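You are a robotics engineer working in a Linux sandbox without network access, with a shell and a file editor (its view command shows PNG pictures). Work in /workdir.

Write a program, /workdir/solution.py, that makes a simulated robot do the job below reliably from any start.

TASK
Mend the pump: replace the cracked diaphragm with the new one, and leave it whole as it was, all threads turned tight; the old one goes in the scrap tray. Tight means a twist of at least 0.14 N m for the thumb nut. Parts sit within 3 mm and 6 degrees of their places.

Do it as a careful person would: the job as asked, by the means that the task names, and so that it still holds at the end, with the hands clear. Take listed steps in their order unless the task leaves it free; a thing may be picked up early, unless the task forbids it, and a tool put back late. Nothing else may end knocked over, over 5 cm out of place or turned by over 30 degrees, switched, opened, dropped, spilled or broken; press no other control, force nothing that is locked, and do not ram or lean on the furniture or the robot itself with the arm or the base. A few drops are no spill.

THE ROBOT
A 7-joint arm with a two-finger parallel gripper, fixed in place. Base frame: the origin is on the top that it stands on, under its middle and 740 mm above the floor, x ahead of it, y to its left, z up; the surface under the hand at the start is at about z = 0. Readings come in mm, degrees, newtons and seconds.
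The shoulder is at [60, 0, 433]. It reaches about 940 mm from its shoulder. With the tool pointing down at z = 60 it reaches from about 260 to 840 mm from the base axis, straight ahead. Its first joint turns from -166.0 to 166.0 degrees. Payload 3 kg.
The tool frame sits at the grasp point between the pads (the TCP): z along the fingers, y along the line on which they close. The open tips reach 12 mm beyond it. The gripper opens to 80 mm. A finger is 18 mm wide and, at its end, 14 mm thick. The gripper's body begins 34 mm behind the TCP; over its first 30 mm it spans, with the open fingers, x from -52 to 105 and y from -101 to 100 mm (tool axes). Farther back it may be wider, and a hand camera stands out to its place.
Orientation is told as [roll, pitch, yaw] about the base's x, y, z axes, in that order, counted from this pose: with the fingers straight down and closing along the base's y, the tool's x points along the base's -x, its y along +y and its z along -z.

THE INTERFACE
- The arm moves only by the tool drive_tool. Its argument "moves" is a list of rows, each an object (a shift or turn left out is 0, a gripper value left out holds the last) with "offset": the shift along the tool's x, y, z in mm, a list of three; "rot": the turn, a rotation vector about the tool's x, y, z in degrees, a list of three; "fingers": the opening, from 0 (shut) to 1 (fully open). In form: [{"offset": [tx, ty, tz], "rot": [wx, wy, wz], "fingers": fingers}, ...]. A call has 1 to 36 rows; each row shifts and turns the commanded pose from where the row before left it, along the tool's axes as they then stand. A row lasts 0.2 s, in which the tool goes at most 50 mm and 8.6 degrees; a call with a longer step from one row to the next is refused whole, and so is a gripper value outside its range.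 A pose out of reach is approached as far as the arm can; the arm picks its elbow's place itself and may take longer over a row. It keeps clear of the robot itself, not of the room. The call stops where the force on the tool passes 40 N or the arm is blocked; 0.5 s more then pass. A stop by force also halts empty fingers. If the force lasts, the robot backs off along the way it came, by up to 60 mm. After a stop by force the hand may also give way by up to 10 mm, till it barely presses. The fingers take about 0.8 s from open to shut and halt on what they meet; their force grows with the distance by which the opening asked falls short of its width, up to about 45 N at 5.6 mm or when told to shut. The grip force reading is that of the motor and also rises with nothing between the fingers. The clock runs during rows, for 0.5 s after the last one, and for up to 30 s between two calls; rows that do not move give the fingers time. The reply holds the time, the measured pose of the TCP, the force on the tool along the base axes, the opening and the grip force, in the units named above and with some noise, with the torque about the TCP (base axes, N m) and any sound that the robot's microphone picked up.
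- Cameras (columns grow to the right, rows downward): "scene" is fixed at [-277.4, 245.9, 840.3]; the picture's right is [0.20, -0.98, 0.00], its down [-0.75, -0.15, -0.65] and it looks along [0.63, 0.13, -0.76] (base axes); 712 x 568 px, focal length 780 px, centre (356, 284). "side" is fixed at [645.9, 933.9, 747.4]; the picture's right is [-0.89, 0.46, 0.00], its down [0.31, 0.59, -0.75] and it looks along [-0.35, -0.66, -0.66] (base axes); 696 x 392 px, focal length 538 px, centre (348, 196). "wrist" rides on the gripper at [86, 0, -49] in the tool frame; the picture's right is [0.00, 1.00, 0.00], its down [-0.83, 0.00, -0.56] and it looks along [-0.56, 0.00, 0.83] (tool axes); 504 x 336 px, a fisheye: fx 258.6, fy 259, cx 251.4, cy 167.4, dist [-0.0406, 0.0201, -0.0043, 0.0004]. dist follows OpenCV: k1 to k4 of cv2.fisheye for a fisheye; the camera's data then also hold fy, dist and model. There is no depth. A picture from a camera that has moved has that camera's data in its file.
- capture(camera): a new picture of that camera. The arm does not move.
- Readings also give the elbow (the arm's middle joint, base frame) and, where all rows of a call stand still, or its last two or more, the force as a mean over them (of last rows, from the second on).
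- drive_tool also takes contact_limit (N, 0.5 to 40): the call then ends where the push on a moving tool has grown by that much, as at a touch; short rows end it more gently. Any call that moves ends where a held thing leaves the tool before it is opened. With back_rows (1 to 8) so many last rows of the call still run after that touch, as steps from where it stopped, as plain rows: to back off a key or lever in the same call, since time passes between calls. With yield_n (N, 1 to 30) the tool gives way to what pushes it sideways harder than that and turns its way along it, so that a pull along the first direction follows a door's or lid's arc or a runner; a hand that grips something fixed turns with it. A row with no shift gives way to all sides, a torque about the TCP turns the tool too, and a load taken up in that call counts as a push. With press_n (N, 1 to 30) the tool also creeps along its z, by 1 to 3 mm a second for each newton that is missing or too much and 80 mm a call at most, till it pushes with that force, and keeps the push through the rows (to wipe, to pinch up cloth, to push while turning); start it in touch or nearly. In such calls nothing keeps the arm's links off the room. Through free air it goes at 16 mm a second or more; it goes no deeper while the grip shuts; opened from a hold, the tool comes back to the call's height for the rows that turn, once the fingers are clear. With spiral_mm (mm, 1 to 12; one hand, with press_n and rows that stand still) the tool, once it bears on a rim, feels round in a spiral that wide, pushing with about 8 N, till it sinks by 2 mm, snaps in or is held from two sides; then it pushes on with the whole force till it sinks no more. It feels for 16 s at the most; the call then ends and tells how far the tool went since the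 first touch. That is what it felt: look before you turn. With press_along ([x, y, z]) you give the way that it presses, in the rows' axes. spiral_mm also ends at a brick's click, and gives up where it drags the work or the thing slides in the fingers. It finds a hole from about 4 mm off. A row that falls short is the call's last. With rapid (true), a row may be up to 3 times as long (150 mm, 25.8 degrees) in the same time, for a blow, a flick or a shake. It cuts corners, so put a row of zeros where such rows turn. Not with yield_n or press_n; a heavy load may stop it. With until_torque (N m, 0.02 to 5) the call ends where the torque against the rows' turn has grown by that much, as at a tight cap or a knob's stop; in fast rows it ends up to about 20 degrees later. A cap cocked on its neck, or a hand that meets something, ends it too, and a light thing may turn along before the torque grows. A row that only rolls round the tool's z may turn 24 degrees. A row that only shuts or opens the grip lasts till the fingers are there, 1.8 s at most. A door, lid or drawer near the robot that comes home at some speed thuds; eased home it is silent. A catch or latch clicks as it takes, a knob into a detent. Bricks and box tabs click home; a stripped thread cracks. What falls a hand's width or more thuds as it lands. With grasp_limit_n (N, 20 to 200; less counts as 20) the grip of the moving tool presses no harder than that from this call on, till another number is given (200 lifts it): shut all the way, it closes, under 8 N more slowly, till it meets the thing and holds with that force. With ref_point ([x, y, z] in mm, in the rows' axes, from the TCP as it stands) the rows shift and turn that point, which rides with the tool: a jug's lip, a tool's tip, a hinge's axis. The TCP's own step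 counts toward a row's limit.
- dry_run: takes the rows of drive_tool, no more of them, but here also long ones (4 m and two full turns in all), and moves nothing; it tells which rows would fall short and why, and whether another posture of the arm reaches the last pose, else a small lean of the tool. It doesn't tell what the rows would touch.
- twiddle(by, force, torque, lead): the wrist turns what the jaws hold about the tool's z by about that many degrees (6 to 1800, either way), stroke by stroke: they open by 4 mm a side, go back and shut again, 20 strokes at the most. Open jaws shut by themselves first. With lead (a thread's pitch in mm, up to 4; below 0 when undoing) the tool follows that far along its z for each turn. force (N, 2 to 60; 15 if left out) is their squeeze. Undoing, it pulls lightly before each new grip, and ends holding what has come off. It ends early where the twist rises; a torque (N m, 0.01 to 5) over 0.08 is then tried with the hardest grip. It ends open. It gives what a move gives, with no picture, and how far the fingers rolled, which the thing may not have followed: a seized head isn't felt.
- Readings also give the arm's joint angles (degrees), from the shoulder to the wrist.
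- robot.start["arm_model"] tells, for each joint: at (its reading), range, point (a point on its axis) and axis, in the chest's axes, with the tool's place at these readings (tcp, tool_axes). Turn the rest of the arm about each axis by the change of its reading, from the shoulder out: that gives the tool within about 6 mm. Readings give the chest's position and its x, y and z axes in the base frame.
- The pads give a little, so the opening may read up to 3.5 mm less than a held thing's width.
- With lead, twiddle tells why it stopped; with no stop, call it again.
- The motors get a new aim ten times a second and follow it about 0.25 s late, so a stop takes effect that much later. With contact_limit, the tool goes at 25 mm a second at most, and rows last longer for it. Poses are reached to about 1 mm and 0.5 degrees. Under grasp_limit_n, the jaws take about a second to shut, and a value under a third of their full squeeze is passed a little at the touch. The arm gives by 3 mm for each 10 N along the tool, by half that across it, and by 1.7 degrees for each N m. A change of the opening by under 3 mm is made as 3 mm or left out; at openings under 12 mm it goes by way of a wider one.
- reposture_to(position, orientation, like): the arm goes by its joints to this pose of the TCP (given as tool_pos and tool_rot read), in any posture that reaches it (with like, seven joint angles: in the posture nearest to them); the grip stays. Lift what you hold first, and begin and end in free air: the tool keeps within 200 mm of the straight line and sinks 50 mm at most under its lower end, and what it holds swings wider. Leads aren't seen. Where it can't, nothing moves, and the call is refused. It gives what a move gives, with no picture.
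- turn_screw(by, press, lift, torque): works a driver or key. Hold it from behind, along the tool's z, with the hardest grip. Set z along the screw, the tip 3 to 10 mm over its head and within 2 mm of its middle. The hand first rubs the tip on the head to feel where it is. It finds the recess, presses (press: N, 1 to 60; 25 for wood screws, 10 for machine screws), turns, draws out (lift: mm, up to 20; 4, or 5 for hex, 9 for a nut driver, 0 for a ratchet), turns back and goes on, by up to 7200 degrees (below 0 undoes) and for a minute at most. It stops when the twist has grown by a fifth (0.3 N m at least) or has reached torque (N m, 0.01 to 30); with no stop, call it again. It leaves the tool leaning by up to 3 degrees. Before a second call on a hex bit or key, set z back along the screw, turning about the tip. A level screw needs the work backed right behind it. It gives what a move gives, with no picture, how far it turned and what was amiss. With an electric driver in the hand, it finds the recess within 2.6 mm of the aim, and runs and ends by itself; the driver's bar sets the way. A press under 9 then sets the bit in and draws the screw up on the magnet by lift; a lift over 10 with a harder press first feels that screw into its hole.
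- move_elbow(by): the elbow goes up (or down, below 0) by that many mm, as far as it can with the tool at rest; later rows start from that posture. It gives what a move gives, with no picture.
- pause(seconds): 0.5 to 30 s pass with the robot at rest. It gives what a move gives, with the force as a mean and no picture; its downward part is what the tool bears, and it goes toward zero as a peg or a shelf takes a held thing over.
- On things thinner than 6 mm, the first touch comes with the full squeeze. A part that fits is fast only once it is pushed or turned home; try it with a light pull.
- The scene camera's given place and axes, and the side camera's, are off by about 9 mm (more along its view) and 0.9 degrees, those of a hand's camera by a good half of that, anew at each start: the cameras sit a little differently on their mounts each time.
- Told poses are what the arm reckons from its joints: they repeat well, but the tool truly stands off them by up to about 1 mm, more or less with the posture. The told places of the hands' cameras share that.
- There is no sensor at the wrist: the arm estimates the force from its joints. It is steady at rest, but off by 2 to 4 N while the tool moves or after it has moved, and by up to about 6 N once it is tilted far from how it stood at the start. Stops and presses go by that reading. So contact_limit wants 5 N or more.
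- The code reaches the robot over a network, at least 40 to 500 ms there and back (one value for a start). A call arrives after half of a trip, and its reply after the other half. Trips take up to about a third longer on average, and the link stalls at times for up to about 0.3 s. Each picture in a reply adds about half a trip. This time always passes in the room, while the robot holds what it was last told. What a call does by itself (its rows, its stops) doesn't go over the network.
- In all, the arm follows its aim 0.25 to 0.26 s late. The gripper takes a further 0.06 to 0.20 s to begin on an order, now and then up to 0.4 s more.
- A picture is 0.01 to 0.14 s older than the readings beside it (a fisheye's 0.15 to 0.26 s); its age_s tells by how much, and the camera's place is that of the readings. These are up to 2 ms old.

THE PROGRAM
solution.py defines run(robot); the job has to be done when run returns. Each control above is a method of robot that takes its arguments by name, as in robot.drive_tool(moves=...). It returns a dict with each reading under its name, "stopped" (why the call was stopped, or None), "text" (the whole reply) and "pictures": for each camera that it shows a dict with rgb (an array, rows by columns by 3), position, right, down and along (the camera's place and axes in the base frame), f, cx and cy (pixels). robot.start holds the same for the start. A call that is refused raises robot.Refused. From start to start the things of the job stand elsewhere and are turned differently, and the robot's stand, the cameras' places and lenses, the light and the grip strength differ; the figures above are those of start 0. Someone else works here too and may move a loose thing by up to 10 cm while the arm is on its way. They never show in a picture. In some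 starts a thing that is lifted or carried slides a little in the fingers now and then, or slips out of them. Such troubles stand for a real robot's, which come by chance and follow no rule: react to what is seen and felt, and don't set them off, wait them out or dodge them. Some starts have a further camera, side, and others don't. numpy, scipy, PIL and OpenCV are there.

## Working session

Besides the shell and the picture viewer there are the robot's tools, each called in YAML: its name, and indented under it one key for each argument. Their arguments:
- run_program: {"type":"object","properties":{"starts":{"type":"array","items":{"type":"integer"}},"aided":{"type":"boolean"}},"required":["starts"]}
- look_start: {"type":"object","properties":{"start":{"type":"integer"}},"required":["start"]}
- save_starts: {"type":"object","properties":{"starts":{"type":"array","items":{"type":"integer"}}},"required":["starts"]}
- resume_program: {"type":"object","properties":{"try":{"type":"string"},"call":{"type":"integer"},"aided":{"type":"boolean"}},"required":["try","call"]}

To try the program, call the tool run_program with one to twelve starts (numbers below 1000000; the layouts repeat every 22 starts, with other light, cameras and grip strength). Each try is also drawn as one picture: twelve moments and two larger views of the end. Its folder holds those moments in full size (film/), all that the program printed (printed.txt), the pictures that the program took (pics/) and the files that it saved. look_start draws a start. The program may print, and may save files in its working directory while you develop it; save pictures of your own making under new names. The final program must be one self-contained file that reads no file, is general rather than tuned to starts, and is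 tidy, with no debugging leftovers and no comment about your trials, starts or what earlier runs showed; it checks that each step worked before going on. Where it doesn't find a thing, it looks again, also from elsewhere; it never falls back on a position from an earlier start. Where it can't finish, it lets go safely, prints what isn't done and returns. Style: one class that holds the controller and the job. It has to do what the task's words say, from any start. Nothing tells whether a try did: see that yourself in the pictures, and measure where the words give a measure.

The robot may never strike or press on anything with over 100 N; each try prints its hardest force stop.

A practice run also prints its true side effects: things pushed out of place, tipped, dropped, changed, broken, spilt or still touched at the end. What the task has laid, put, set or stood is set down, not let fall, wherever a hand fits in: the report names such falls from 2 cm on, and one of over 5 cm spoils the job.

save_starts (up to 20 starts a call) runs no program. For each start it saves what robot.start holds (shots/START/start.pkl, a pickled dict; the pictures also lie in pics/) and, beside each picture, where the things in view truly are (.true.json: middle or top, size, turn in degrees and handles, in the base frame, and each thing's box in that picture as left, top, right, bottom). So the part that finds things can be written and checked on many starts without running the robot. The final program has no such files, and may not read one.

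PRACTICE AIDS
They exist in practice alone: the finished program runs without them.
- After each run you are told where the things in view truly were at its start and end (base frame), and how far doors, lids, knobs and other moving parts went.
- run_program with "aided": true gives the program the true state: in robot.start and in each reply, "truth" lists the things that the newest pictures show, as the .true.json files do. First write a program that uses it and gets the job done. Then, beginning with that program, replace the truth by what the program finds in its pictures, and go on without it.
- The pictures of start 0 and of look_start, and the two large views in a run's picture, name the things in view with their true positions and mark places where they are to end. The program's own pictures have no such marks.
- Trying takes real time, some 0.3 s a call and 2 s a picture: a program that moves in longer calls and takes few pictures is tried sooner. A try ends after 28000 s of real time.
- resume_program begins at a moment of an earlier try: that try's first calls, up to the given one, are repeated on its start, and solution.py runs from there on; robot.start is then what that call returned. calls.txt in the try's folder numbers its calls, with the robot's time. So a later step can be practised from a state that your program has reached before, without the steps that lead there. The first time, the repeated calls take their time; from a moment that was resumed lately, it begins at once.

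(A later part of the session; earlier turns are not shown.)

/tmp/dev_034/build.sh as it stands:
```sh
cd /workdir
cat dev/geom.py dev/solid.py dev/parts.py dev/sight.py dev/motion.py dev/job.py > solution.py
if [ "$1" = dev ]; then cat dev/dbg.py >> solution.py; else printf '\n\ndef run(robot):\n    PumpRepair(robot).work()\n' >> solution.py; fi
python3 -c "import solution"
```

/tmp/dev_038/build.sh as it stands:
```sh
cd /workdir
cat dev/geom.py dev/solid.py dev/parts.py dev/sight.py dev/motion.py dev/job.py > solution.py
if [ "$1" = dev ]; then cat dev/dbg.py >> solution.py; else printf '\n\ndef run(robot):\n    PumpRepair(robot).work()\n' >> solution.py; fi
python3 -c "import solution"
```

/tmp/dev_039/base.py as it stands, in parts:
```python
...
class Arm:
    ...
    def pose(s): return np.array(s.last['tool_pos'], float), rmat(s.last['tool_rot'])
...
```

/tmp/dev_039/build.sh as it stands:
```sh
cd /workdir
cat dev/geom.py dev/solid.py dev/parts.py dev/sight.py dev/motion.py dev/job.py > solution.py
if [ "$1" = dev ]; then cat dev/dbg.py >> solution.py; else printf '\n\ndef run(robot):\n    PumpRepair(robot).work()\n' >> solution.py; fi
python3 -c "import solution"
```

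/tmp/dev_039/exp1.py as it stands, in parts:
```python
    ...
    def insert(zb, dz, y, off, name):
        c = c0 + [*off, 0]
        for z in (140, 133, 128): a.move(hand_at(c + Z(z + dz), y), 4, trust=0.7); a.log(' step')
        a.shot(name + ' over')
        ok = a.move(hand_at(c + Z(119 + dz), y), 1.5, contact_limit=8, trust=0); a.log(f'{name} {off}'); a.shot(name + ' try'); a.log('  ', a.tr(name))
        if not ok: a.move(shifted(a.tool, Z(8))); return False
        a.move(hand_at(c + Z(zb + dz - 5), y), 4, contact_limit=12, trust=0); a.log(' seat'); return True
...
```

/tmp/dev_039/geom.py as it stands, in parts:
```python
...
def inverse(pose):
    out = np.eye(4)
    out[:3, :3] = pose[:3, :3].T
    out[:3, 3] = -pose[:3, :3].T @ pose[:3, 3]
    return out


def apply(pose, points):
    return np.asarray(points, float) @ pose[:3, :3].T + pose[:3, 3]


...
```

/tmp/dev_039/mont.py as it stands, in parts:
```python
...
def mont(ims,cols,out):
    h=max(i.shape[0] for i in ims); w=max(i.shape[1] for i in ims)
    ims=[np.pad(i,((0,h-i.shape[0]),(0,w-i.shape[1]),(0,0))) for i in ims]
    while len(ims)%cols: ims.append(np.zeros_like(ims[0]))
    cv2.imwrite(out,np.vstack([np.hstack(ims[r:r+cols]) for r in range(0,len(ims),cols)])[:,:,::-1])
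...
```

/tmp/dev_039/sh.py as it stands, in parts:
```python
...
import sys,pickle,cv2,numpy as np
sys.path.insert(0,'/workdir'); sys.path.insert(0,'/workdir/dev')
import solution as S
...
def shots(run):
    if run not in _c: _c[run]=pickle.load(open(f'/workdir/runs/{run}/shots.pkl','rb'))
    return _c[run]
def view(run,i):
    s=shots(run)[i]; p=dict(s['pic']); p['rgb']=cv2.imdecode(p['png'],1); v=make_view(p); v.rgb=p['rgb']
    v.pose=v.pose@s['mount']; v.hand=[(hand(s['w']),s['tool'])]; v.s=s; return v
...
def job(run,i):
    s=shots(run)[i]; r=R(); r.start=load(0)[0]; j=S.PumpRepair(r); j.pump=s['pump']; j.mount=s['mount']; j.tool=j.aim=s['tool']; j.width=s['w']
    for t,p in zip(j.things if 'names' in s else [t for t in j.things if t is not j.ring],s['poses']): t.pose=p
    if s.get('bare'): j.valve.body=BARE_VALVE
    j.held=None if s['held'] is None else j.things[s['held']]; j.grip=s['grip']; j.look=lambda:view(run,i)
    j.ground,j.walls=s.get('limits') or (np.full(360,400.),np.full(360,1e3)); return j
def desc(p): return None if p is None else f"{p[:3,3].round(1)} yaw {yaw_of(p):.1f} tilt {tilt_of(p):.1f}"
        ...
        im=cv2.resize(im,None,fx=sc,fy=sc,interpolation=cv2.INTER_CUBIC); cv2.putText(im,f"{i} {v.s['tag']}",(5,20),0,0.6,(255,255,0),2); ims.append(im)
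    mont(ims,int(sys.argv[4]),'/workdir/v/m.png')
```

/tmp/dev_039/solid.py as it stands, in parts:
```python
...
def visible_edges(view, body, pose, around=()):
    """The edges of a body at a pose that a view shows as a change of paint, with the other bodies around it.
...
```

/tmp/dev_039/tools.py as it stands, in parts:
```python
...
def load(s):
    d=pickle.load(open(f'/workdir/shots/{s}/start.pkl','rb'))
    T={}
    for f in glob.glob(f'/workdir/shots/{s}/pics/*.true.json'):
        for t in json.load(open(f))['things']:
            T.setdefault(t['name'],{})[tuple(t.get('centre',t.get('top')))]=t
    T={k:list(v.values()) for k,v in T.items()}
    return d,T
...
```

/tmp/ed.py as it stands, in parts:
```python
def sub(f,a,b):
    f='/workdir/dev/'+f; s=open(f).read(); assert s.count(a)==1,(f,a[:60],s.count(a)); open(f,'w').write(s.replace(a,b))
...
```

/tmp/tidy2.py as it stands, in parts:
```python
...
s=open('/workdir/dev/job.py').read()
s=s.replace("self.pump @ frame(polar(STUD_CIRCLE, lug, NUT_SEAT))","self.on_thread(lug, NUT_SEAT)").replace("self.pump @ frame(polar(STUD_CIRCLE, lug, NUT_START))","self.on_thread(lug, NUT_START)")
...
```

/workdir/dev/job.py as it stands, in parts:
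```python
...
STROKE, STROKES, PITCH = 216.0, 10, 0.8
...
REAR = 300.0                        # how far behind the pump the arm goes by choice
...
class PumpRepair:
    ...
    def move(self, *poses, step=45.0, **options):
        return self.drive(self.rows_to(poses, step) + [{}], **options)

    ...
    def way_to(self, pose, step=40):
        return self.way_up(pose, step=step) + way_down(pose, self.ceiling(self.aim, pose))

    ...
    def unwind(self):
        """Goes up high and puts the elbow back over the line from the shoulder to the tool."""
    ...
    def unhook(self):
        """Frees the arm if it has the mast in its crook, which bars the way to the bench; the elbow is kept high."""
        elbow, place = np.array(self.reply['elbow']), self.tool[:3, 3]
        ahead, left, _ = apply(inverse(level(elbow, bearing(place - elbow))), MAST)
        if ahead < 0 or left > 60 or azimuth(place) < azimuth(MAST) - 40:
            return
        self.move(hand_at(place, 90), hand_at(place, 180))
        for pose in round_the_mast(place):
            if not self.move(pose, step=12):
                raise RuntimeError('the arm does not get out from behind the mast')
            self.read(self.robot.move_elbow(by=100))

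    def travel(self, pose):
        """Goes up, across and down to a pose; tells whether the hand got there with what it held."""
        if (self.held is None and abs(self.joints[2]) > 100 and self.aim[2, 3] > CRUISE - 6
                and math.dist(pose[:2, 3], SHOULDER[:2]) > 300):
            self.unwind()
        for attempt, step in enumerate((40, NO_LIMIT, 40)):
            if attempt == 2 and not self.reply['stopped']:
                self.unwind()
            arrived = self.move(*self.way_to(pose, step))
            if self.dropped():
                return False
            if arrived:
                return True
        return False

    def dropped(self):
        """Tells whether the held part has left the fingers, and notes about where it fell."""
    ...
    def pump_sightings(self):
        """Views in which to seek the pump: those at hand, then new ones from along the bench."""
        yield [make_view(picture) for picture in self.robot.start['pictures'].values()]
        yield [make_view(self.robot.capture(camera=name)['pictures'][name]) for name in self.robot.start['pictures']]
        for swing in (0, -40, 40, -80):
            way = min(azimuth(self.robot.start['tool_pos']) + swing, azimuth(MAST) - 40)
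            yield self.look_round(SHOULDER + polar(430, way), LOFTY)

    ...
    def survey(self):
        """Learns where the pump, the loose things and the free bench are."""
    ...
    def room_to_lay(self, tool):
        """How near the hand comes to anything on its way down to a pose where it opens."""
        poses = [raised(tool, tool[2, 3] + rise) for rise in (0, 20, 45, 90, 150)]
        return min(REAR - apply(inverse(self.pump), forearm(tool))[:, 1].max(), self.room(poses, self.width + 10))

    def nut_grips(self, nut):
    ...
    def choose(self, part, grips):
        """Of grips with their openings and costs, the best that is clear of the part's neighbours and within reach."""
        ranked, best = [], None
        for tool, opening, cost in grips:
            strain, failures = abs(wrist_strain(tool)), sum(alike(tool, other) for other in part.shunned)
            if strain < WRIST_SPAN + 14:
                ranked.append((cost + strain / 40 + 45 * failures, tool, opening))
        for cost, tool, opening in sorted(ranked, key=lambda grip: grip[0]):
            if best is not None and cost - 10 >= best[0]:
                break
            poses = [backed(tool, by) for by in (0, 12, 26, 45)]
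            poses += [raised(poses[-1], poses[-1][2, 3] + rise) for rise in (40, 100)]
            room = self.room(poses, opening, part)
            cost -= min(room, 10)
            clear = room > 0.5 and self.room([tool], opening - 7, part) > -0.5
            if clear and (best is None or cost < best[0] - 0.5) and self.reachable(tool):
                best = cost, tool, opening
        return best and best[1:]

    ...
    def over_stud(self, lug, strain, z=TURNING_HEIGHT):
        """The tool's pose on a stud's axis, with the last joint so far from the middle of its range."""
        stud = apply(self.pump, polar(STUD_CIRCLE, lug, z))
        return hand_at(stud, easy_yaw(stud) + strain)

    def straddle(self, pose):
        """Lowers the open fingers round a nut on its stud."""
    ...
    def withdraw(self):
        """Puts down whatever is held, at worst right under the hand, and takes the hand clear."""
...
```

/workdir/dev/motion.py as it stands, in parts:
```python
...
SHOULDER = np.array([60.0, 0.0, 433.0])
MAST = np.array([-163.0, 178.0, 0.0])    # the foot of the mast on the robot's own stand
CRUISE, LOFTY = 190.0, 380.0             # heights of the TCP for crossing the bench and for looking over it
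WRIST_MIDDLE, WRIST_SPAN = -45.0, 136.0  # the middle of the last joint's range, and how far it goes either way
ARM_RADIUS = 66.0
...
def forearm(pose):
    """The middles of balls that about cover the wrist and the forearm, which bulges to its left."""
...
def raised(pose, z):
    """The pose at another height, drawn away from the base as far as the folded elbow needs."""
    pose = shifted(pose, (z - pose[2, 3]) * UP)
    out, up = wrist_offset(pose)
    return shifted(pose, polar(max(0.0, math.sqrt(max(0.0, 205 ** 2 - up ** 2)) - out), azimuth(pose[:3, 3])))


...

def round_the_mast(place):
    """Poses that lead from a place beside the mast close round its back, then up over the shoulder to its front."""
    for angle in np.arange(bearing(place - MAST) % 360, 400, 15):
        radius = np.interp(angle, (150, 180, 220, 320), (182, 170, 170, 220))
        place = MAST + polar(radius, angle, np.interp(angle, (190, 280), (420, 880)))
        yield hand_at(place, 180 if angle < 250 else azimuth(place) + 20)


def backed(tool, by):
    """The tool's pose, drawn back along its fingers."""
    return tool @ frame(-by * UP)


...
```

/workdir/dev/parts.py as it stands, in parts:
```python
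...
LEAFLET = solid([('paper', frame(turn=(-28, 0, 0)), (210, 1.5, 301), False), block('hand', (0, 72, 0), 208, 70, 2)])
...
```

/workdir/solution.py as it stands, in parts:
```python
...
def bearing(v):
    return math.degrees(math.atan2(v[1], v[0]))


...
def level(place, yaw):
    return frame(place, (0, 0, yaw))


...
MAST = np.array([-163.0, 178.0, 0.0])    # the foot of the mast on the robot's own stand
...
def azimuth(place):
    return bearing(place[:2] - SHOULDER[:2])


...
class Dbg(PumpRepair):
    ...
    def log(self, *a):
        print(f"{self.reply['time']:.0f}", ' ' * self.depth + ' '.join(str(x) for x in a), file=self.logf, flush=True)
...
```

```bash
cd /workdir; sh dev/build.sh dev; grep -E "^4[5-7][0-9]" runs/053_start185/log.txt | sed 's/  */ /g' | cut -c1-170; grep -E "^2[0-2][0-9]" runs/053_start180/log.txt | sed 's/  */ /g' | cut -c1-170; cat > /tmp/t85.py <<'E'
import sys; sys.path.insert(0,'/workdir/dev')
from sh import *
ims=[]
for run,t0,t1 in (('053_start185',455,490),('053_start180',205,230)):
    idx=[i for i,s in enumerate(shots(run)) if t0<=int(s['tag'][:-1])<=t1]
    j=job(run,idx[-1]); print(run,desc(j.pump),'leaflet',desc(j.leaflet.pose), j.leaflet.pose is not None and apply(inverse(j.pump),j.leaflet.pose[:3,3]))
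    for i in idx[-4:]:
        v=view(run,i); im=v.rgb.copy(); cv2.putText(im,f"{run[-3:]} {i} {v.s['tag']}",(5,20),0,.6,(255,0,0),2); ims.append(im)
        if j.leaflet.pose is not None:
            for u in visible_edges(v,LEAFLET,j.leaflet.pose,[]).pixel: cv2.circle(im,(int(u[0]),int(u[1])),1,(0,255,0),-1)
mont(ims,4,'/workdir/v/m.png')
E
python3 /tmp/t85.py
```

```text
450 dropped= True 
450 set_down= False 
450 start_nut= False 
454 recognise= #43#44 thumb 0.80(426.2,167.5,12.3 y-173.0 t90.0) 
460 recognise= #45#46 thumb 0.77(412.8,203.5,5.3 y39.8 t68.0) 
460 locate= thumb #45#46 (412.8,203.5,5.3 y-200.2 t68.0)
460 pick thumb #45#46
460 best_grip= thumb (426.2,186.7,17.8 y-245.2 t24.0v) 38 
469 ! [435.2, 170.8, 129.3] 115 w 38.0 q 21 -140 row 21: F passed its limit at 40 N (the readings are from af
471 ! [434.1, 169.9, 129.0] 115 w 38.0 q 22 -140 row 6: F passed its limit at 40 N (the readings are from aft
472 ! [435.0, 170.3, 124.4] 114 w 38.0 q 22 -137 row 6: F passed its limit at 44 N (the readings are from aft
472 pick= False w25.2
476 recognise= #47#48 thumb 0.86(413.3,203.4,5.3 y-200.6 t68.0) 
476 locate= thumb #47#48 (413.3,203.4,5.3 y-200.6 t68.0)
476 pick thumb #47#48
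476 best_grip= thumb (425.0,187.2,18.1 y-260.6 t12.0v) 40 
202 start_nut 90
203 ! [411.3, 386.5, 178.3] 94 w 0.0 q 31 -26 row 5: the held thing left the tool; the commanded pose is n
204 dropped= True 
204 start_nut= False 
207 recognise= #15#16 thumb 0.94(199.7,347.1,26.1 y-170.3 t0.0v) 
212 recognise= #17#18 thumb 0.92(199.5,348.3,26.1 y-177.5 t0.0v) 
212 locate= thumb #17#18 (199.5,348.3,26.1 y-184.5 t0.0v)
212 pick thumb #17#18
212 best_grip= thumb 
212 unwind
221 best_grip= thumb 
221 withdraw
053_start185 [500.2  14.8   0. ] yaw 0.1 tilt 0.0 leaflet [556.2 223.6   0. ] yaw 3.8 tilt 0.0 [ 56.17 208.76   0.  ]
053_start180 [307.9 257.7   0. ] yaw 45.2 tilt 0.0 leaflet [251.9 450.3   0. ] yaw 54.9 tilt 0.0 [ 97.17 175.45   0.  ]
```

View /workdir/v/m.png

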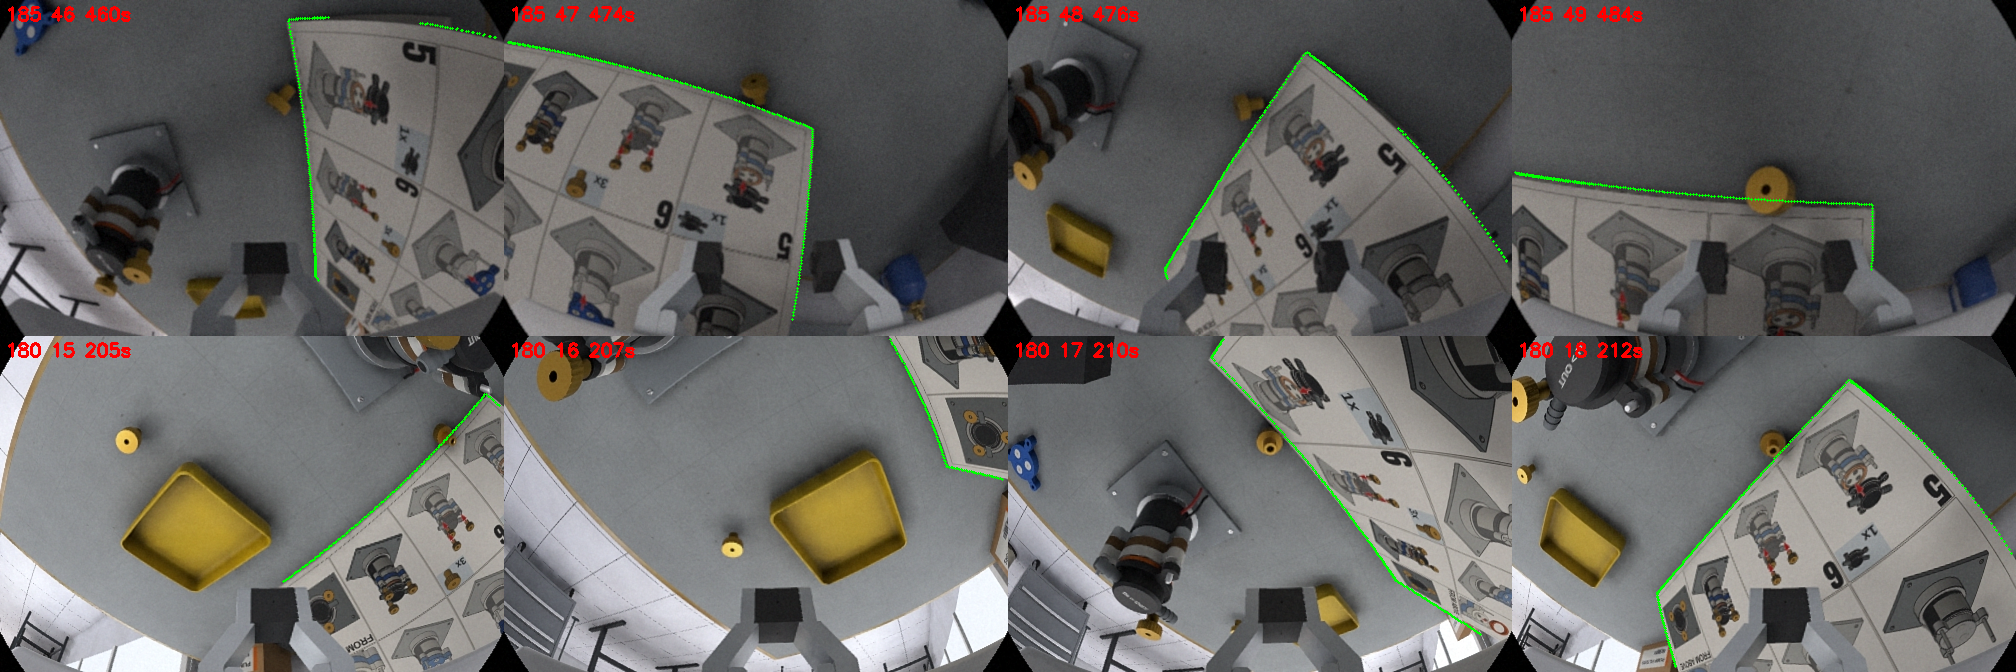

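```bash
cd /workdir; cat > /tmp/e92.py <<'E'
import sys; sys.path.insert(0,'/tmp')
from ed import *
sub('motion.py',"""def round_the_mast(place):""",'''def over(pose):
    """Poses from a low one up to where all of the hand has passed the pump's top."""
    return [raised(pose, pose[2, 3] + rise) for rise in range(0, 151, 21)]


def round_the_mast(place):''')
sub('job.py',"""        poses = [raised(tool, tool[2, 3] + rise) for rise in (0, 20, 45, 90, 150)]
        return min(REAR - apply(inverse(self.pump), forearm(tool))[:, 1].max(), self.room(poses, self.width + 10))
""","""        behind = apply(inverse(self.pump), forearm(tool))[:, 1].max()
        return min(REAR - behind, self.room(way_out(tool), self.width + 10))
""")
sub('motion.py',"def over(pose):","def way_out(pose):")
sub('job.py',"""            poses = [backed(tool, by) for by in (0, 12, 26, 45)]
            poses += [raised(poses[-1], poses[-1][2, 3] + rise) for rise in (40, 100)]
            room = self.room(poses, opening, part)
""","""            room = self.room([backed(tool, by) for by in (0, 12, 26)] + way_out(backed(tool, 45)), opening, part)
""")
sub('job.py',"""            if attempt == 2 and not self.reply['stopped']:
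                self.unwind()
            arrived = self.move(*self.way_to(pose, step))
            if self.dropped():
                return False
            if arrived:
                return True
        return False
""","""            if attempt == 2:
                self.unwind()
            arrived = self.move(*self.way_to(pose, step))
            if self.dropped() or self.reply['stopped']:
                break
            if arrived:
                return True
        return False
""")
E
python3 /tmp/e92.py; sh dev/build.sh dev; grep -h " ! " runs/0[235]*/log.txt | grep -vE "F changed|torque g|held thing|SHORT" | sed 's/  */ /g' | cut -c1-140 | tail -40
```

```text
47 ! [397.5, 428.7, 112.6] 99 w 14.0 q -31 -39 row 16: the arm was blocked; the commanded pose is now the m
724 ! [505.4, 5.1, 121.7] 155 w 24.3 q 34 -133 row 1: F passed its limit at 40 N (the readings are from aft
602 ! [595.3, 434.1, 12.3] 86 w 6.3 q 17 -32 row 7: F passed its limit at 40 N (the readings are from aft
633 ! [568.1, -71.4, 13.8] 96 w 55.6 q -20 -137 row 1: F passed its limit at 40 N (the readings are from aft
844 ! [564.0, 448.0, 47.3] 87 w 23.8 q 33 -43 row 3: the arm was blocked (hand on something outside); the 
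846 ! [564.6, 448.5, 47.0] 87 w 23.8 q 33 -43 row 3: the arm was blocked (hand on something outside); the 
847 ! [562.7, 451.7, 50.4] 87 w 23.8 q 35 -34 row 1: the arm was blocked (hand on something outside); the 
972 ! [226.4, 360.7, 147.5] 59 w 23.7 q -32 -24 row 3: F passed its limit at 40 N (the readings are from aft
828 ! [409.9, 417.3, 147.0] 119 w 23.7 q 131 -106 row 2: F passed its limit at 40 N (the readings are from aft
1155 ! [338.9, 488.1, 146.8] 128 w 23.8 q 42 -37 row 2: F passed its limit at 40 N (the readings are from aft
1176 ! [338.2, 488.6, 146.1] 130 w 23.8 q 42 -38 row 2: F passed its limit at 40 N (the readings are from aft
1996 ! [338.1, 488.6, 146.5] 126 w 24.0 q 46 -32 row 2: F passed its limit at 40 N (the readings are from aft
892 ! [431.7, 297.2, 147.2] 86 w 23.8 q -40 -82 row 2: F passed its limit at 40 N (the readings are from aft
635 ! [410.4, -73.0, 136.1] -56 w 23.6 q 118 -15 row 4: the arm was blocked (forearm on something outside); t
636 ! [409.8, -71.4, 133.3] -56 w 23.6 q 118 -14 row 5: the arm was blocked (forearm on something outside); t
638 ! [409.3, -71.3, 133.7] -57 w 23.6 q 118 -14 row 5: the arm was blocked (forearm on something outside); t
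592 ! [410.9, 417.0, 148.8] -157 w 23.8 q 41 -122 row 7: F passed its limit at 40 N (the readings are from aft
469 ! [435.2, 170.8, 129.3] 115 w 38.0 q 21 -140 row 21: F passed its limit at 40 N (the readings are from af
471 ! [434.1, 169.9, 129.0] 115 w 38.0 q 22 -140 row 6: F passed its limit at 40 N (the readings are from aft
472 ! [435.0, 170.3, 124.4] 114 w 38.0 q 22 -137 row 6: F passed its limit at 44 N (the readings are from aft
571 ! [409.4, 416.6, 146.2] 120 w 23.8 q 42 -38 row 7: F passed its limit at 40 N (the readings are from aft
```

save_starts:
  starts: [880284,880306,880328,880350,880372,880394,880416,880438,880460,880482,880504,880526,880548,880570,880592,880614,880636,880658,880680,880702]

```text
shots/880284: start.pkl, pics/000_scene.true.json, pics/000_wrist.true.json, pics/000_side.true.json
shots/880306: start.pkl, pics/000_scene.true.json, pics/000_wrist.true.json, pics/000_side.true.json
shots/880328: start.pkl, pics/000_scene.true.json, pics/000_wrist.true.json, pics/000_side.true.json
shots/880350: start.pkl, pics/000_scene.true.json, pics/000_wrist.true.json, pics/000_side.true.json
shots/880372: start.pkl, pics/000_scene.true.json, pics/000_wrist.true.json, pics/000_side.true.json
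shots/880394: start.pkl, pics/000_scene.true.json, pics/000_wrist.true.json, pics/000_side.true.json
shots/880416: start.pkl, pics/000_scene.true.json, pics/000_wrist.true.json, pics/000_side.true.json
shots/880438: start.pkl, pics/000_scene.true.json, pics/000_wrist.true.json, pics/000_side.true.json
shots/880460: start.pkl, pics/000_scene.true.json, pics/000_wrist.true.json, pics/000_side.true.json
shots/880482: start.pkl, pics/000_scene.true.json, pics/000_wrist.true.json, pics/000_side.true.json
shots/880504: start.pkl, pics/000_scene.true.json, pics/000_wrist.true.json, pics/000_side.true.json
shots/880526: start.pkl, pics/000_scene.true.json, pics/000_wrist.true.json, pics/000_side.true.json
shots/880548: start.pkl, pics/000_scene.true.json, pics/000_wrist.true.json, pics/000_side.true.json
shots/880570: start.pkl, pics/000_scene.true.json, pics/000_wrist.true.json, pics/000_side.true.json
shots/880592: start.pkl, pics/000_scene.true.json, pics/000_wrist.true.json, pics/000_side.true.json
shots/880614: start.pkl, pics/000_scene.true.json, pics/000_wrist.true.json, pics/000_side.true.json
shots/880636: start.pkl, pics/000_scene.true.json, pics/000_wrist.true.json, pics/000_side.true.json
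shots/880658: start.pkl, pics/000_scene.true.json, pics/000_wrist.true.json, pics/000_side.true.json
shots/880680: start.pkl, pics/000_scene.true.json, pics/000_wrist.true.json, pics/000_side.true.json
shots/880702: start.pkl, pics/000_scene.true.json, pics/000_wrist.true.json, pics/000_side.true.json
```

```bash
cd /workdir; cat > /tmp/t86.py <<'E'
import pickle,glob,os,numpy as np,sys
sys.path.insert(0,'/workdir')
from solution import *
rows=[]
for d in glob.glob('shots/*'):
    n=int(os.path.basename(d))
    try: s=pickle.load(open(d+'/start.pkl','rb'))
    except Exception as e: continue
    tool=np.array(s['tool_pos']); el=np.array(s['elbow'])
    a,b,_=apply(inverse(level(el,bearing(tool-el))),MAST)
    rows.append((azimuth(tool),n%22,n,np.round(tool).astype(int),np.round(s['joint angles']).astype(int),np.round(el).astype(int),'ahead %.0f left %.0f'%(a,b)))
for r in sorted(rows,key=lambda r:r[0]):
    if r[0]>85 or r[0]<-25: print('%.0f'%r[0],*r[1:])
E
python3 /tmp/t86.py
```

```text
-46 9 31 [ 395 -342  322] [-45  -3  -1 140   0  43 -46] [107 -48 753] ahead -350 left -35
-34 16 38 [ 418 -246  412] [  0 -22 -33 141 -14  58 -24] [  7 -45 752] ahead -250 left 126
-32 16 16 [ 393 -207  398] [-16 -26 -15 149  -8  56 -26] [-10  -1 752] ahead -218 left 90
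87 12 880078 [ 88 537 353] [ 87   4   0 126   0  50  87] [ 65 103 743] ahead 63 left 232
92 8 8 [ 48 403 408] [ 66 -26  25 146  12  58  82] [ -1 -51 750] ahead 210 left 186
92 12 12 [ 47 452 406] [ 61 -17  30 138  10  57  84] [ 13  -1 756] ahead 166 left 189
92 20 880240 [ 39 529 351] [ 92   2   0 128   0  49  92] [ 56  96 745] ahead 91 left 216
93 20 880196 [ 38 426 367] [ 62 -18  30 146  12  50  84] [  8  -9 755] ahead 175 left 184
94 20 880152 [ 30 396 425] [ 68 -28  24 146  13  61  84] [ -3 -66 747] ahead 232 left 177
98 20 880680 [-11 494 388] [ 50  -8  48 132   7  54  93] [ 21  48 754] ahead 142 left 174
100 8 30 [-11 388 323] [ 59 -22  43 154  22  45  84] [-22 -27 748] ahead 201 left 146
100 20 880328 [-15 410 357] [ 52 -25  49 148  24  52  82] [-40 -27 743] ahead 198 left 134
103 20 880416 [-42 438 347] [ 58 -14  45 143  14  48  93] [ -1  13 754] ahead 180 left 145
103 20 880350 [-39 420 362] [ 62 -19  41 145  16  50  91] [ -9 -14 752] ahead 202 left 140
104 20 880504 [-56 447 419] [ 64 -18  39 136  13  59  94] [ -2  -9 754] ahead 205 left 138
107 20 880592 [-64 406 328] [ 68 -16  40 149  14  44  96] [  3  -2 755] ahead 205 left 134
107 20 880372 [-81 448 390] [ 60 -15  46 137  14  55  97] [ -6   6 753] ahead 196 left 126
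110 20 880658 [-89 406 353] [ 94 -14  16 146   5  48 106] [ 37  -1 759] ahead 230 left 138
111 20 880482 [-110  448  343] [ 68  -6  42 138   6  46 106] [ 18  44 754] ahead 182 left 132
111 20 880108 [-124  469  392] [ 58  -8  52 130   8  55 106] [  8  39 753] ahead 183 left 123
112 20 880636 [-112  422  356] [ 84 -11  28 142   7  48 107] [ 22  13 757] ahead 215 left 124
114 20 880262 [-150  482  423] [ 61  -5  52 124   4  60 110] [ 15  52 752] ahead 181 left 121
114 20 880394 [-146  463  384] [ 56  -7  58 130   8  54 108] [  5  43 752] ahead 184 left 112
120 20 880438 [-160  377  340] [  24   62  104  141  -62   77 -195] [275 183 597] ahead 398 left 183
122 20 880460 [-166  366  369] [  24   65  108  140  -60   82 -194] [278 185 591] ahead 406 left 173
123 20 20 [-171  355  398] [  26   68  113  139  -59   87 -192] [279 190 583] ahead 411 left 163
129 20 880526 [-210  335  389] [ 74 -28  53 143  27  58 108] [-34 -84 734] ahead 291 left 17
129 20 880306 [-216  342  419] [  34   65  113  135  -57   88 -187] [246 215 594] ahead 385 left 144
132 20 880064 [-239  334  397] [ 71 -28  58 139  27  60 111] [-42 -81 733] ahead 286 left -2
134 20 880130 [-250  325  410] [ 72 -30  57 138  28  62 112] [-42 -90 730] ahead 294 left -12
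```

```bash
cd /workdir; cat > /tmp/e93.py <<'E'
import sys; sys.path.insert(0,'/tmp')
from ed import *
sub('motion.py',"""# the foot of the mast on the robot's own stand
""","""# the foot of the mast on the robot's own stand
LEFTMOST = 100.0                         # the azimuth up to which the arm is well clear of it
""")
sub('job.py',"azimuth(place) < azimuth(MAST) - 40:","azimuth(place) < LEFTMOST:")
sub('job.py',"+ swing, azimuth(MAST) - 40)","+ swing, LEFTMOST)")
E
python3 /tmp/e93.py; sh dev/build.sh dev; cat >> solution.py <<'E'

def _work(self):
    try:
        self.survey(); self.straddle(self.over_stud(90, -STROKE / 2)); self.log('q', self.joints); print('OK')
    except self.troubles as e: print('Stopped', e)
    self.withdraw()
Dbg.work = _work
E
python3 -c "import solution"
```

```text
(no output)
```

run_program:
  starts: [880526,880130,880438,880460,880306,880394,880262,880636,880658,880328,30,31]
  aided: true

```text
start 880526: the program ran to its end; ended at 98 s after 59 calls; force stops 0; side effects: none; picture: runs/055_start880526/film.png
truly, at the start (base frame, mm): new diaphragm middle [12.0, 347.0, 6.0], turned 13.0 degrees; valve plate middle [75.0, 500.0, 100.0], turned 90.0 degrees; pump head middle [75.0, 500.0, 121.0], turned 90.0 degrees; thumb nut middle [45.0, 500.0, 131.0], turned 90.0 degrees; thumb nut middle [105.0, 465.0, 131.0], turned 90.0 degrees; thumb nut middle [105.0, 535.0, 131.0], turned 90.0 degrees; cracked diaphragm middle [75.0, 500.0, 86.0], turned 90.0 degrees; scrap top [35.0, 800.0, 4.0], turned 93.0 degrees; leaflet middle [-222.0, 478.0, 133.0], turned 97.0 degrees
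truly, at the end (base frame, mm): new diaphragm middle [12.0, 347.0, 6.0], turned 13.0 degrees; valve plate middle [75.0, 500.0, 100.0], turned 90.0 degrees; pump head middle [75.0, 500.0, 121.0], turned 90.0 degrees; thumb nut middle [45.0, 500.0, 131.0], turned 90.0 degrees; thumb nut middle [105.0, 465.0, 131.0], turned 90.0 degrees; thumb nut middle [105.0, 535.0, 131.0], turned 90.0 degrees; cracked diaphragm middle [75.0, 500.0, 86.0], turned 90.0 degrees; scrap top [35.0, 800.0, 4.0], turned 93.0 degrees; leaflet middle [-222.0, 478.0, 133.0], turned 97.0 degrees; scrap tray middle [35.0, 800.0, 14.0], turned 93.0 degrees
OK

start 880130: the program ran to its end; ended at 107 s after 57 calls; force stops 0; side effects: none; picture: runs/055_start880130/film.png
truly, at the start (base frame, mm): new diaphragm middle [12.0, 347.0, 6.0], turned 13.0 degrees; valve plate middle [75.0, 500.0, 100.0], turned 90.0 degrees; pump head middle [75.0, 500.0, 121.0], turned 90.0 degrees; thumb nut middle [45.0, 500.0, 131.0], turned 90.0 degrees; thumb nut middle [105.0, 465.0, 131.0], turned 90.0 degrees; thumb nut middle [105.0, 535.0, 131.0], turned 90.0 degrees; cracked diaphragm middle [75.0, 500.0, 86.0], turned 90.0 degrees; scrap top [35.0, 800.0, 4.0], turned 93.0 degrees; leaflet middle [-222.0, 478.0, 133.0], turned 97.0 degrees
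truly, at the end (base frame, mm): new diaphragm middle [12.0, 347.0, 6.0], turned 13.0 degrees; valve plate middle [75.0, 500.0, 100.0], turned 90.0 degrees; pump head middle [75.0, 500.0, 121.0], turned 90.0 degrees; thumb nut middle [45.0, 500.0, 131.0], turned 90.0 degrees; thumb nut middle [105.0, 465.0, 131.0], turned 90.0 degrees; thumb nut middle [105.0, 535.0, 131.0], turned 90.0 degrees; cracked diaphragm middle [75.0, 500.0, 86.0], turned 90.0 degrees; scrap top [35.0, 800.0, 4.0], turned 93.0 degrees; leaflet middle [-222.0, 478.0, 133.0], turned 97.0 degrees; scrap tray middle [35.0, 800.0, 14.0], turned 93.0 degrees
OK

start 880438: the program ran to its end; ended at 44 s after 21 calls; force stops 0; side effects: none; picture: runs/055_start880438/film.png
truly, at the start (base frame, mm): new diaphragm middle [12.0, 347.0, 6.0], turned 13.0 degrees; valve plate middle [75.0, 500.0, 100.0], turned 90.0 degrees; pump head middle [75.0, 500.0, 121.0], turned 90.0 degrees; thumb nut middle [45.0, 500.0, 131.0], turned 90.0 degrees; thumb nut middle [105.0, 465.0, 131.0], turned 90.0 degrees; thumb nut middle [105.0, 535.0, 131.0], turned 90.0 degrees; cracked diaphragm middle [75.0, 500.0, 86.0], turned 90.0 degrees; scrap top [35.0, 800.0, 4.0], turned 93.0 degrees; leaflet middle [-222.0, 478.0, 133.0], turned 97.0 degrees
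truly, at the end (base frame, mm): new diaphragm middle [12.0, 347.0, 6.0], turned 13.0 degrees; valve plate middle [75.0, 500.0, 100.0], turned 90.0 degrees; pump head middle [75.0, 500.0, 121.0], turned 90.0 degrees; thumb nut middle [45.0, 500.0, 131.0], turned 90.0 degrees; thumb nut middle [105.0, 465.0, 131.0], turned 90.0 degrees; thumb nut middle [105.0, 535.0, 131.0], turned 90.0 degrees; cracked diaphragm middle [75.0, 500.0, 86.0], turned 90.0 degrees; scrap top [35.0, 800.0, 4.0], turned 93.0 degrees; leaflet middle [-222.0, 478.0, 133.0], turned 97.0 degrees; scrap tray middle [35.0, 800.0, 14.0], turned 93.0 degrees
OK

start 880460: the program ran to its end; ended at 50 s after 23 calls; force stops 0; side effects: none; picture: runs/055_start880460/film.png
truly, at the start (base frame, mm): new diaphragm middle [12.0, 347.0, 6.0], turned 13.0 degrees; valve plate middle [75.0, 500.0, 100.0], turned 90.0 degrees; pump head middle [75.0, 500.0, 121.0], turned 90.0 degrees; thumb nut middle [45.0, 500.0, 131.0], turned 90.0 degrees; thumb nut middle [105.0, 465.0, 131.0], turned 90.0 degrees; thumb nut middle [105.0, 535.0, 131.0], turned 90.0 degrees; cracked diaphragm middle [75.0, 500.0, 86.0], turned 90.0 degrees; scrap top [35.0, 800.0, 4.0], turned 93.0 degrees; leaflet middle [-222.0, 478.0, 133.0], turned 97.0 degrees
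truly, at the end (base frame, mm): new diaphragm middle [12.0, 347.0, 6.0], turned 13.0 degrees; valve plate middle [75.0, 500.0, 100.0], turned 90.0 degrees; pump head middle [75.0, 500.0, 121.0], turned 90.0 degrees; thumb nut middle [45.0, 500.0, 131.0], turned 90.0 degrees; thumb nut middle [105.0, 465.0, 131.0], turned 90.0 degrees; thumb nut middle [105.0, 535.0, 131.0], turned 90.0 degrees; cracked diaphragm middle [75.0, 500.0, 86.0], turned 90.0 degrees; scrap top [35.0, 800.0, 4.0], turned 93.0 degrees; leaflet middle [-222.0, 478.0, 133.0], turned 97.0 degrees; scrap tray middle [35.0, 800.0, 14.0], turned 93.0 degrees
OK

start 880306: the program ran to its end; ended at 53 s after 23 calls; force stops 0; side effects: none; picture: runs/055_start880306/film.png
truly, at the start (base frame, mm): new diaphragm middle [12.0, 347.0, 6.0], turned 13.0 degrees; valve plate middle [75.0, 500.0, 100.0], turned 90.0 degrees; seal ring middle [85.0, 500.0, 107.0], turned 90.0 degrees; pump head middle [75.0, 500.0, 121.0], turned 90.0 degrees; thumb nut middle [45.0, 500.0, 131.0], turned 90.0 degrees; thumb nut middle [105.0, 465.0, 131.0], turned 90.0 degrees; thumb nut middle [105.0, 535.0, 131.0], turned 90.0 degrees; cracked diaphragm middle [75.0, 500.0, 86.0], turned 90.0 degrees; scrap top [35.0, 800.0, 4.0], turned 93.0 degrees; leaflet middle [-222.0, 478.0, 133.0], turned 97.0 degrees
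truly, at the end (base frame, mm): new diaphragm middle [12.0, 347.0, 6.0], turned 13.0 degrees; valve plate middle [75.0, 500.0, 100.0], turned 90.0 degrees; seal ring middle [85.0, 500.0, 107.0], turned 90.0 degrees; pump head middle [75.0, 500.0, 121.0], turned 90.0 degrees; thumb nut middle [45.0, 500.0, 131.0], turned 90.0 degrees; thumb nut middle [105.0, 465.0, 131.0], turned 90.0 degrees; thumb nut middle [105.0, 535.0, 131.0], turned 90.0 degrees; cracked diaphragm middle [75.0, 500.0, 86.0], turned 90.0 degrees; scrap top [35.0, 800.0, 4.0], turned 93.0 degrees; leaflet middle [-222.0, 478.0, 133.0], turned 97.0 degrees; scrap tray middle [35.0, 800.0, 14.0], turned 93.0 degrees
OK

start 880394: the program ran to its end; ended at 36 s after 18 calls; force stops 0; side effects: none; picture: runs/055_start880394/film.png
truly, at the start (base frame, mm): new diaphragm middle [12.0, 347.0, 6.0], turned 13.0 degrees; valve plate middle [75.0, 500.0, 100.0], turned 90.0 degrees; seal ring middle [85.0, 500.0, 107.0], turned 90.0 degrees; pump head middle [75.0, 500.0, 121.0], turned 90.0 degrees; thumb nut middle [45.0, 500.0, 131.0], turned 90.0 degrees; thumb nut middle [105.0, 465.0, 131.0], turned 90.0 degrees; thumb nut middle [105.0, 535.0, 131.0], turned 90.0 degrees; cracked diaphragm middle [75.0, 500.0, 86.0], turned 90.0 degrees; scrap top [35.0, 800.0, 4.0], turned 93.0 degrees; leaflet middle [-222.0, 478.0, 133.0], turned 97.0 degrees
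truly, at the end (base frame, mm): new diaphragm middle [12.0, 347.0, 6.0], turned 13.0 degrees; valve plate middle [75.0, 500.0, 100.0], turned 90.0 degrees; seal ring middle [85.0, 500.0, 107.0], turned 90.0 degrees; pump head middle [75.0, 500.0, 121.0], turned 90.0 degrees; thumb nut middle [45.0, 500.0, 131.0], turned 90.0 degrees; thumb nut middle [105.0, 465.0, 131.0], turned 90.0 degrees; thumb nut middle [105.0, 535.0, 131.0], turned 90.0 degrees; cracked diaphragm middle [75.0, 500.0, 86.0], turned 90.0 degrees; scrap top [35.0, 800.0, 4.0], turned 93.0 degrees; leaflet middle [-222.0, 478.0, 133.0], turned 97.0 degrees; scrap tray middle [35.0, 800.0, 14.0], turned 93.0 degrees
OK

start 880262: the program ran to its end; ended at 33 s after 18 calls; force stops 0; side effects: none; picture: runs/055_start880262/film.png
truly, at the start (base frame, mm): new diaphragm middle [12.0, 347.0, 6.0], turned 13.0 degrees; valve plate middle [75.0, 500.0, 100.0], turned 90.0 degrees; pump head middle [75.0, 500.0, 121.0], turned 90.0 degrees; thumb nut middle [45.0, 500.0, 131.0], turned 90.0 degrees; thumb nut middle [105.0, 465.0, 131.0], turned 90.0 degrees; thumb nut middle [105.0, 535.0, 131.0], turned 90.0 degrees; cracked diaphragm middle [75.0, 500.0, 86.0], turned 90.0 degrees; scrap top [35.0, 800.0, 4.0], turned 93.0 degrees; leaflet middle [-222.0, 478.0, 133.0], turned 97.0 degrees
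truly, at the end (base frame, mm): new diaphragm middle [12.0, 347.0, 6.0], turned 13.0 degrees; valve plate middle [75.0, 500.0, 100.0], turned 90.0 degrees; pump head middle [75.0, 500.0, 121.0], turned 90.0 degrees; thumb nut middle [45.0, 500.0, 131.0], turned 90.0 degrees; thumb nut middle [105.0, 465.0, 131.0], turned 90.0 degrees; thumb nut middle [105.0, 535.0, 131.0], turned 90.0 degrees; cracked diaphragm middle [75.0, 500.0, 86.0], turned 90.0 degrees; scrap top [35.0, 800.0, 4.0], turned 93.0 degrees; leaflet middle [-222.0, 478.0, 133.0], turned 97.0 degrees; scrap tray middle [35.0, 800.0, 14.0], turned 93.0 degrees
OK

start 880636: the program ran to its end; ended at 33 s after 18 calls; force stops 0; side effects: none; picture: runs/055_start880636/film.png
truly, at the start (base frame, mm): new diaphragm middle [12.0, 347.0, 6.0], turned 13.0 degrees; valve plate middle [75.0, 500.0, 100.0], turned 90.0 degrees; seal ring middle [85.0, 500.0, 107.0], turned 90.0 degrees; pump head middle [75.0, 500.0, 121.0], turned 90.0 degrees; thumb nut middle [45.0, 500.0, 131.0], turned 90.0 degrees; thumb nut middle [105.0, 465.0, 131.0], turned 90.0 degrees; thumb nut middle [105.0, 535.0, 131.0], turned 90.0 degrees; cracked diaphragm middle [75.0, 500.0, 86.0], turned 90.0 degrees; scrap top [35.0, 800.0, 4.0], turned 93.0 degrees; leaflet middle [-222.0, 478.0, 133.0], turned 97.0 degrees
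truly, at the end (base frame, mm): new diaphragm middle [12.0, 347.0, 6.0], turned 13.0 degrees; valve plate middle [75.0, 500.0, 100.0], turned 90.0 degrees; seal ring middle [85.0, 500.0, 107.0], turned 90.0 degrees; pump head middle [75.0, 500.0, 121.0], turned 90.0 degrees; thumb nut middle [45.0, 500.0, 131.0], turned 90.0 degrees; thumb nut middle [105.0, 465.0, 131.0], turned 90.0 degrees; thumb nut middle [105.0, 535.0, 131.0], turned 90.0 degrees; cracked diaphragm middle [75.0, 500.0, 86.0], turned 90.0 degrees; scrap top [35.0, 800.0, 4.0], turned 93.0 degrees; leaflet middle [-222.0, 478.0, 133.0], turned 97.0 degrees; scrap tray middle [35.0, 800.0, 14.0], turned 93.0 degrees
OK

start 880658: the program ran to its end; ended at 33 s after 18 calls; force stops 0; side effects: none; picture: runs/055_start880658/film.png
truly, at the start (base frame, mm): new diaphragm middle [12.0, 347.0, 6.0], turned 13.0 degrees; valve plate middle [75.0, 500.0, 100.0], turned 90.0 degrees; pump head middle [75.0, 500.0, 121.0], turned 90.0 degrees; thumb nut middle [45.0, 500.0, 131.0], turned 90.0 degrees; thumb nut middle [105.0, 465.0, 131.0], turned 90.0 degrees; thumb nut middle [105.0, 535.0, 131.0], turned 90.0 degrees; cracked diaphragm middle [75.0, 500.0, 86.0], turned 90.0 degrees; scrap top [35.0, 800.0, 4.0], turned 93.0 degrees; leaflet middle [-222.0, 478.0, 133.0], turned 97.0 degrees
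truly, at the end (base frame, mm): new diaphragm middle [12.0, 347.0, 6.0], turned 13.0 degrees; valve plate middle [75.0, 500.0, 100.0], turned 90.0 degrees; pump head middle [75.0, 500.0, 121.0], turned 90.0 degrees; thumb nut middle [45.0, 500.0, 131.0], turned 90.0 degrees; thumb nut middle [105.0, 465.0, 131.0], turned 90.0 degrees; thumb nut middle [105.0, 535.0, 131.0], turned 90.0 degrees; cracked diaphragm middle [75.0, 500.0, 86.0], turned 90.0 degrees; scrap top [35.0, 800.0, 4.0], turned 93.0 degrees; leaflet middle [-222.0, 478.0, 133.0], turned 97.0 degrees; scrap tray middle [35.0, 800.0, 14.0], turned 93.0 degrees
OK

start 880328: the program ran to its end; ended at 151 s after 89 calls; force stops 0; side effects: none; picture: runs/055_start880328/film.png
truly, at the start (base frame, mm): new diaphragm middle [12.0, 347.0, 6.0], turned 13.0 degrees; valve plate middle [75.0, 500.0, 100.0], turned 90.0 degrees; seal ring middle [85.0, 500.0, 107.0], turned 90.0 degrees; pump head middle [75.0, 500.0, 121.0], turned 90.0 degrees; thumb nut middle [45.0, 500.0, 131.0], turned 90.0 degrees; thumb nut middle [105.0, 465.0, 131.0], turned 90.0 degrees; thumb nut middle [105.0, 535.0, 131.0], turned 90.0 degrees; cracked diaphragm middle [75.0, 500.0, 86.0], turned 90.0 degrees; scrap top [35.0, 800.0, 4.0], turned 93.0 degrees; leaflet middle [-222.0, 478.0, 133.0], turned 97.0 degrees
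truly, at the end (base frame, mm): new diaphragm middle [12.0, 347.0, 6.0], turned 13.0 degrees; valve plate middle [75.0, 500.0, 100.0], turned 90.0 degrees; seal ring middle [85.0, 500.0, 107.0], turned 90.0 degrees; pump head middle [75.0, 500.0, 121.0], turned 90.0 degrees; thumb nut middle [45.0, 500.0, 131.0], turned 90.0 degrees; thumb nut middle [105.0, 465.0, 131.0], turned 90.0 degrees; thumb nut middle [105.0, 535.0, 131.0], turned 90.0 degrees; cracked diaphragm middle [75.0, 500.0, 86.0], turned 90.0 degrees; scrap top [35.0, 800.0, 4.0], turned 93.0 degrees
The arm met something on its way.
The arm met something on its way.
The arm met something on its way.
Stopped the pump is not to be found

start 30: the program ran to its end; ended at 39 s after 18 calls; force stops 0; side effects: none; picture: runs/055_start30/film.png
truly, at the start (base frame, mm): new diaphragm middle [394.0, 364.0, 6.0], turned 79.0 degrees; valve plate middle [336.0, 442.0, 100.0], turned -135.0 degrees; seal ring middle [329.0, 449.0, 107.0], turned -135.0 degrees; pump head middle [336.0, 442.0, 121.0], turned -135.0 degrees; thumb nut middle [357.0, 421.0, 131.0], turned -135.0 degrees; thumb nut middle [339.0, 488.0, 131.0], turned -135.0 degrees; thumb nut middle [290.0, 439.0, 131.0], turned -135.0 degrees; cracked diaphragm middle [336.0, 442.0, 86.0], turned -135.0 degrees; scrap top [152.0, 201.0, 4.0], turned -132.0 degrees; scrap tray middle [152.0, 201.0, 14.0], turned -132.0 degrees
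truly, at the end (base frame, mm): new diaphragm middle [394.0, 364.0, 6.0], turned 79.0 degrees; valve plate middle [336.0, 442.0, 100.0], turned -135.0 degrees; seal ring middle [329.0, 449.0, 107.0], turned -135.0 degrees; pump head middle [336.0, 442.0, 121.0], turned -135.0 degrees; thumb nut middle [357.0, 421.0, 131.0], turned -135.0 degrees; thumb nut middle [339.0, 488.0, 131.0], turned -135.0 degrees; thumb nut middle [290.0, 439.0, 131.0], turned -135.0 degrees; cracked diaphragm middle [336.0, 442.0, 86.0], turned -135.0 degrees; scrap top [152.0, 201.0, 4.0], turned -132.0 degrees; leaflet middle [563.0, 216.0, 133.0], turned -133.0 degrees; scrap tray middle [152.0, 201.0, 14.0], turned -132.0 degrees
OK

start 31: the program ran to its end; ended at 35 s after 18 calls; force stops 0; side effects: none; picture: runs/055_start31/film.png
truly, at the start (base frame, mm): new diaphragm middle [263.0, -61.0, 6.0], turned -20.0 degrees; valve plate middle [500.0, 25.0, 100.0], turned 0.0 degrees; seal ring middle [500.0, 15.0, 107.0], turned 0.0 degrees; pump head middle [500.0, 25.0, 121.0], turned 0.0 degrees; thumb nut middle [500.0, 55.0, 131.0], turned 0.0 degrees; thumb nut middle [465.0, -5.0, 131.0], turned 0.0 degrees; thumb nut middle [535.0, -5.0, 131.0], turned 0.0 degrees; cracked diaphragm middle [500.0, 25.0, 86.0], turned 0.0 degrees; scrap top [800.0, 65.0, 4.0], turned 3.0 degrees
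truly, at the end (base frame, mm): new diaphragm middle [263.0, -61.0, 6.0], turned -20.0 degrees; valve plate middle [500.0, 25.0, 100.0], turned 0.0 degrees; pump head middle [500.0, 25.0, 121.0], turned 0.0 degrees; thumb nut middle [500.0, 55.0, 131.0], turned 0.0 degrees; thumb nut middle [465.0, -5.0, 131.0], turned 0.0 degrees; thumb nut middle [535.0, -5.0, 131.0], turned 0.0 degrees; cracked diaphragm middle [500.0, 25.0, 86.0], turned 0.0 degrees; scrap top [800.0, 65.0, 4.0], turned 3.0 degrees; leaflet middle [551.0, 316.0, 133.0], turned 4.0 degrees; scrap tray middle [800.0, 65.0, 14.0], turned 3.0 degrees
OK
```

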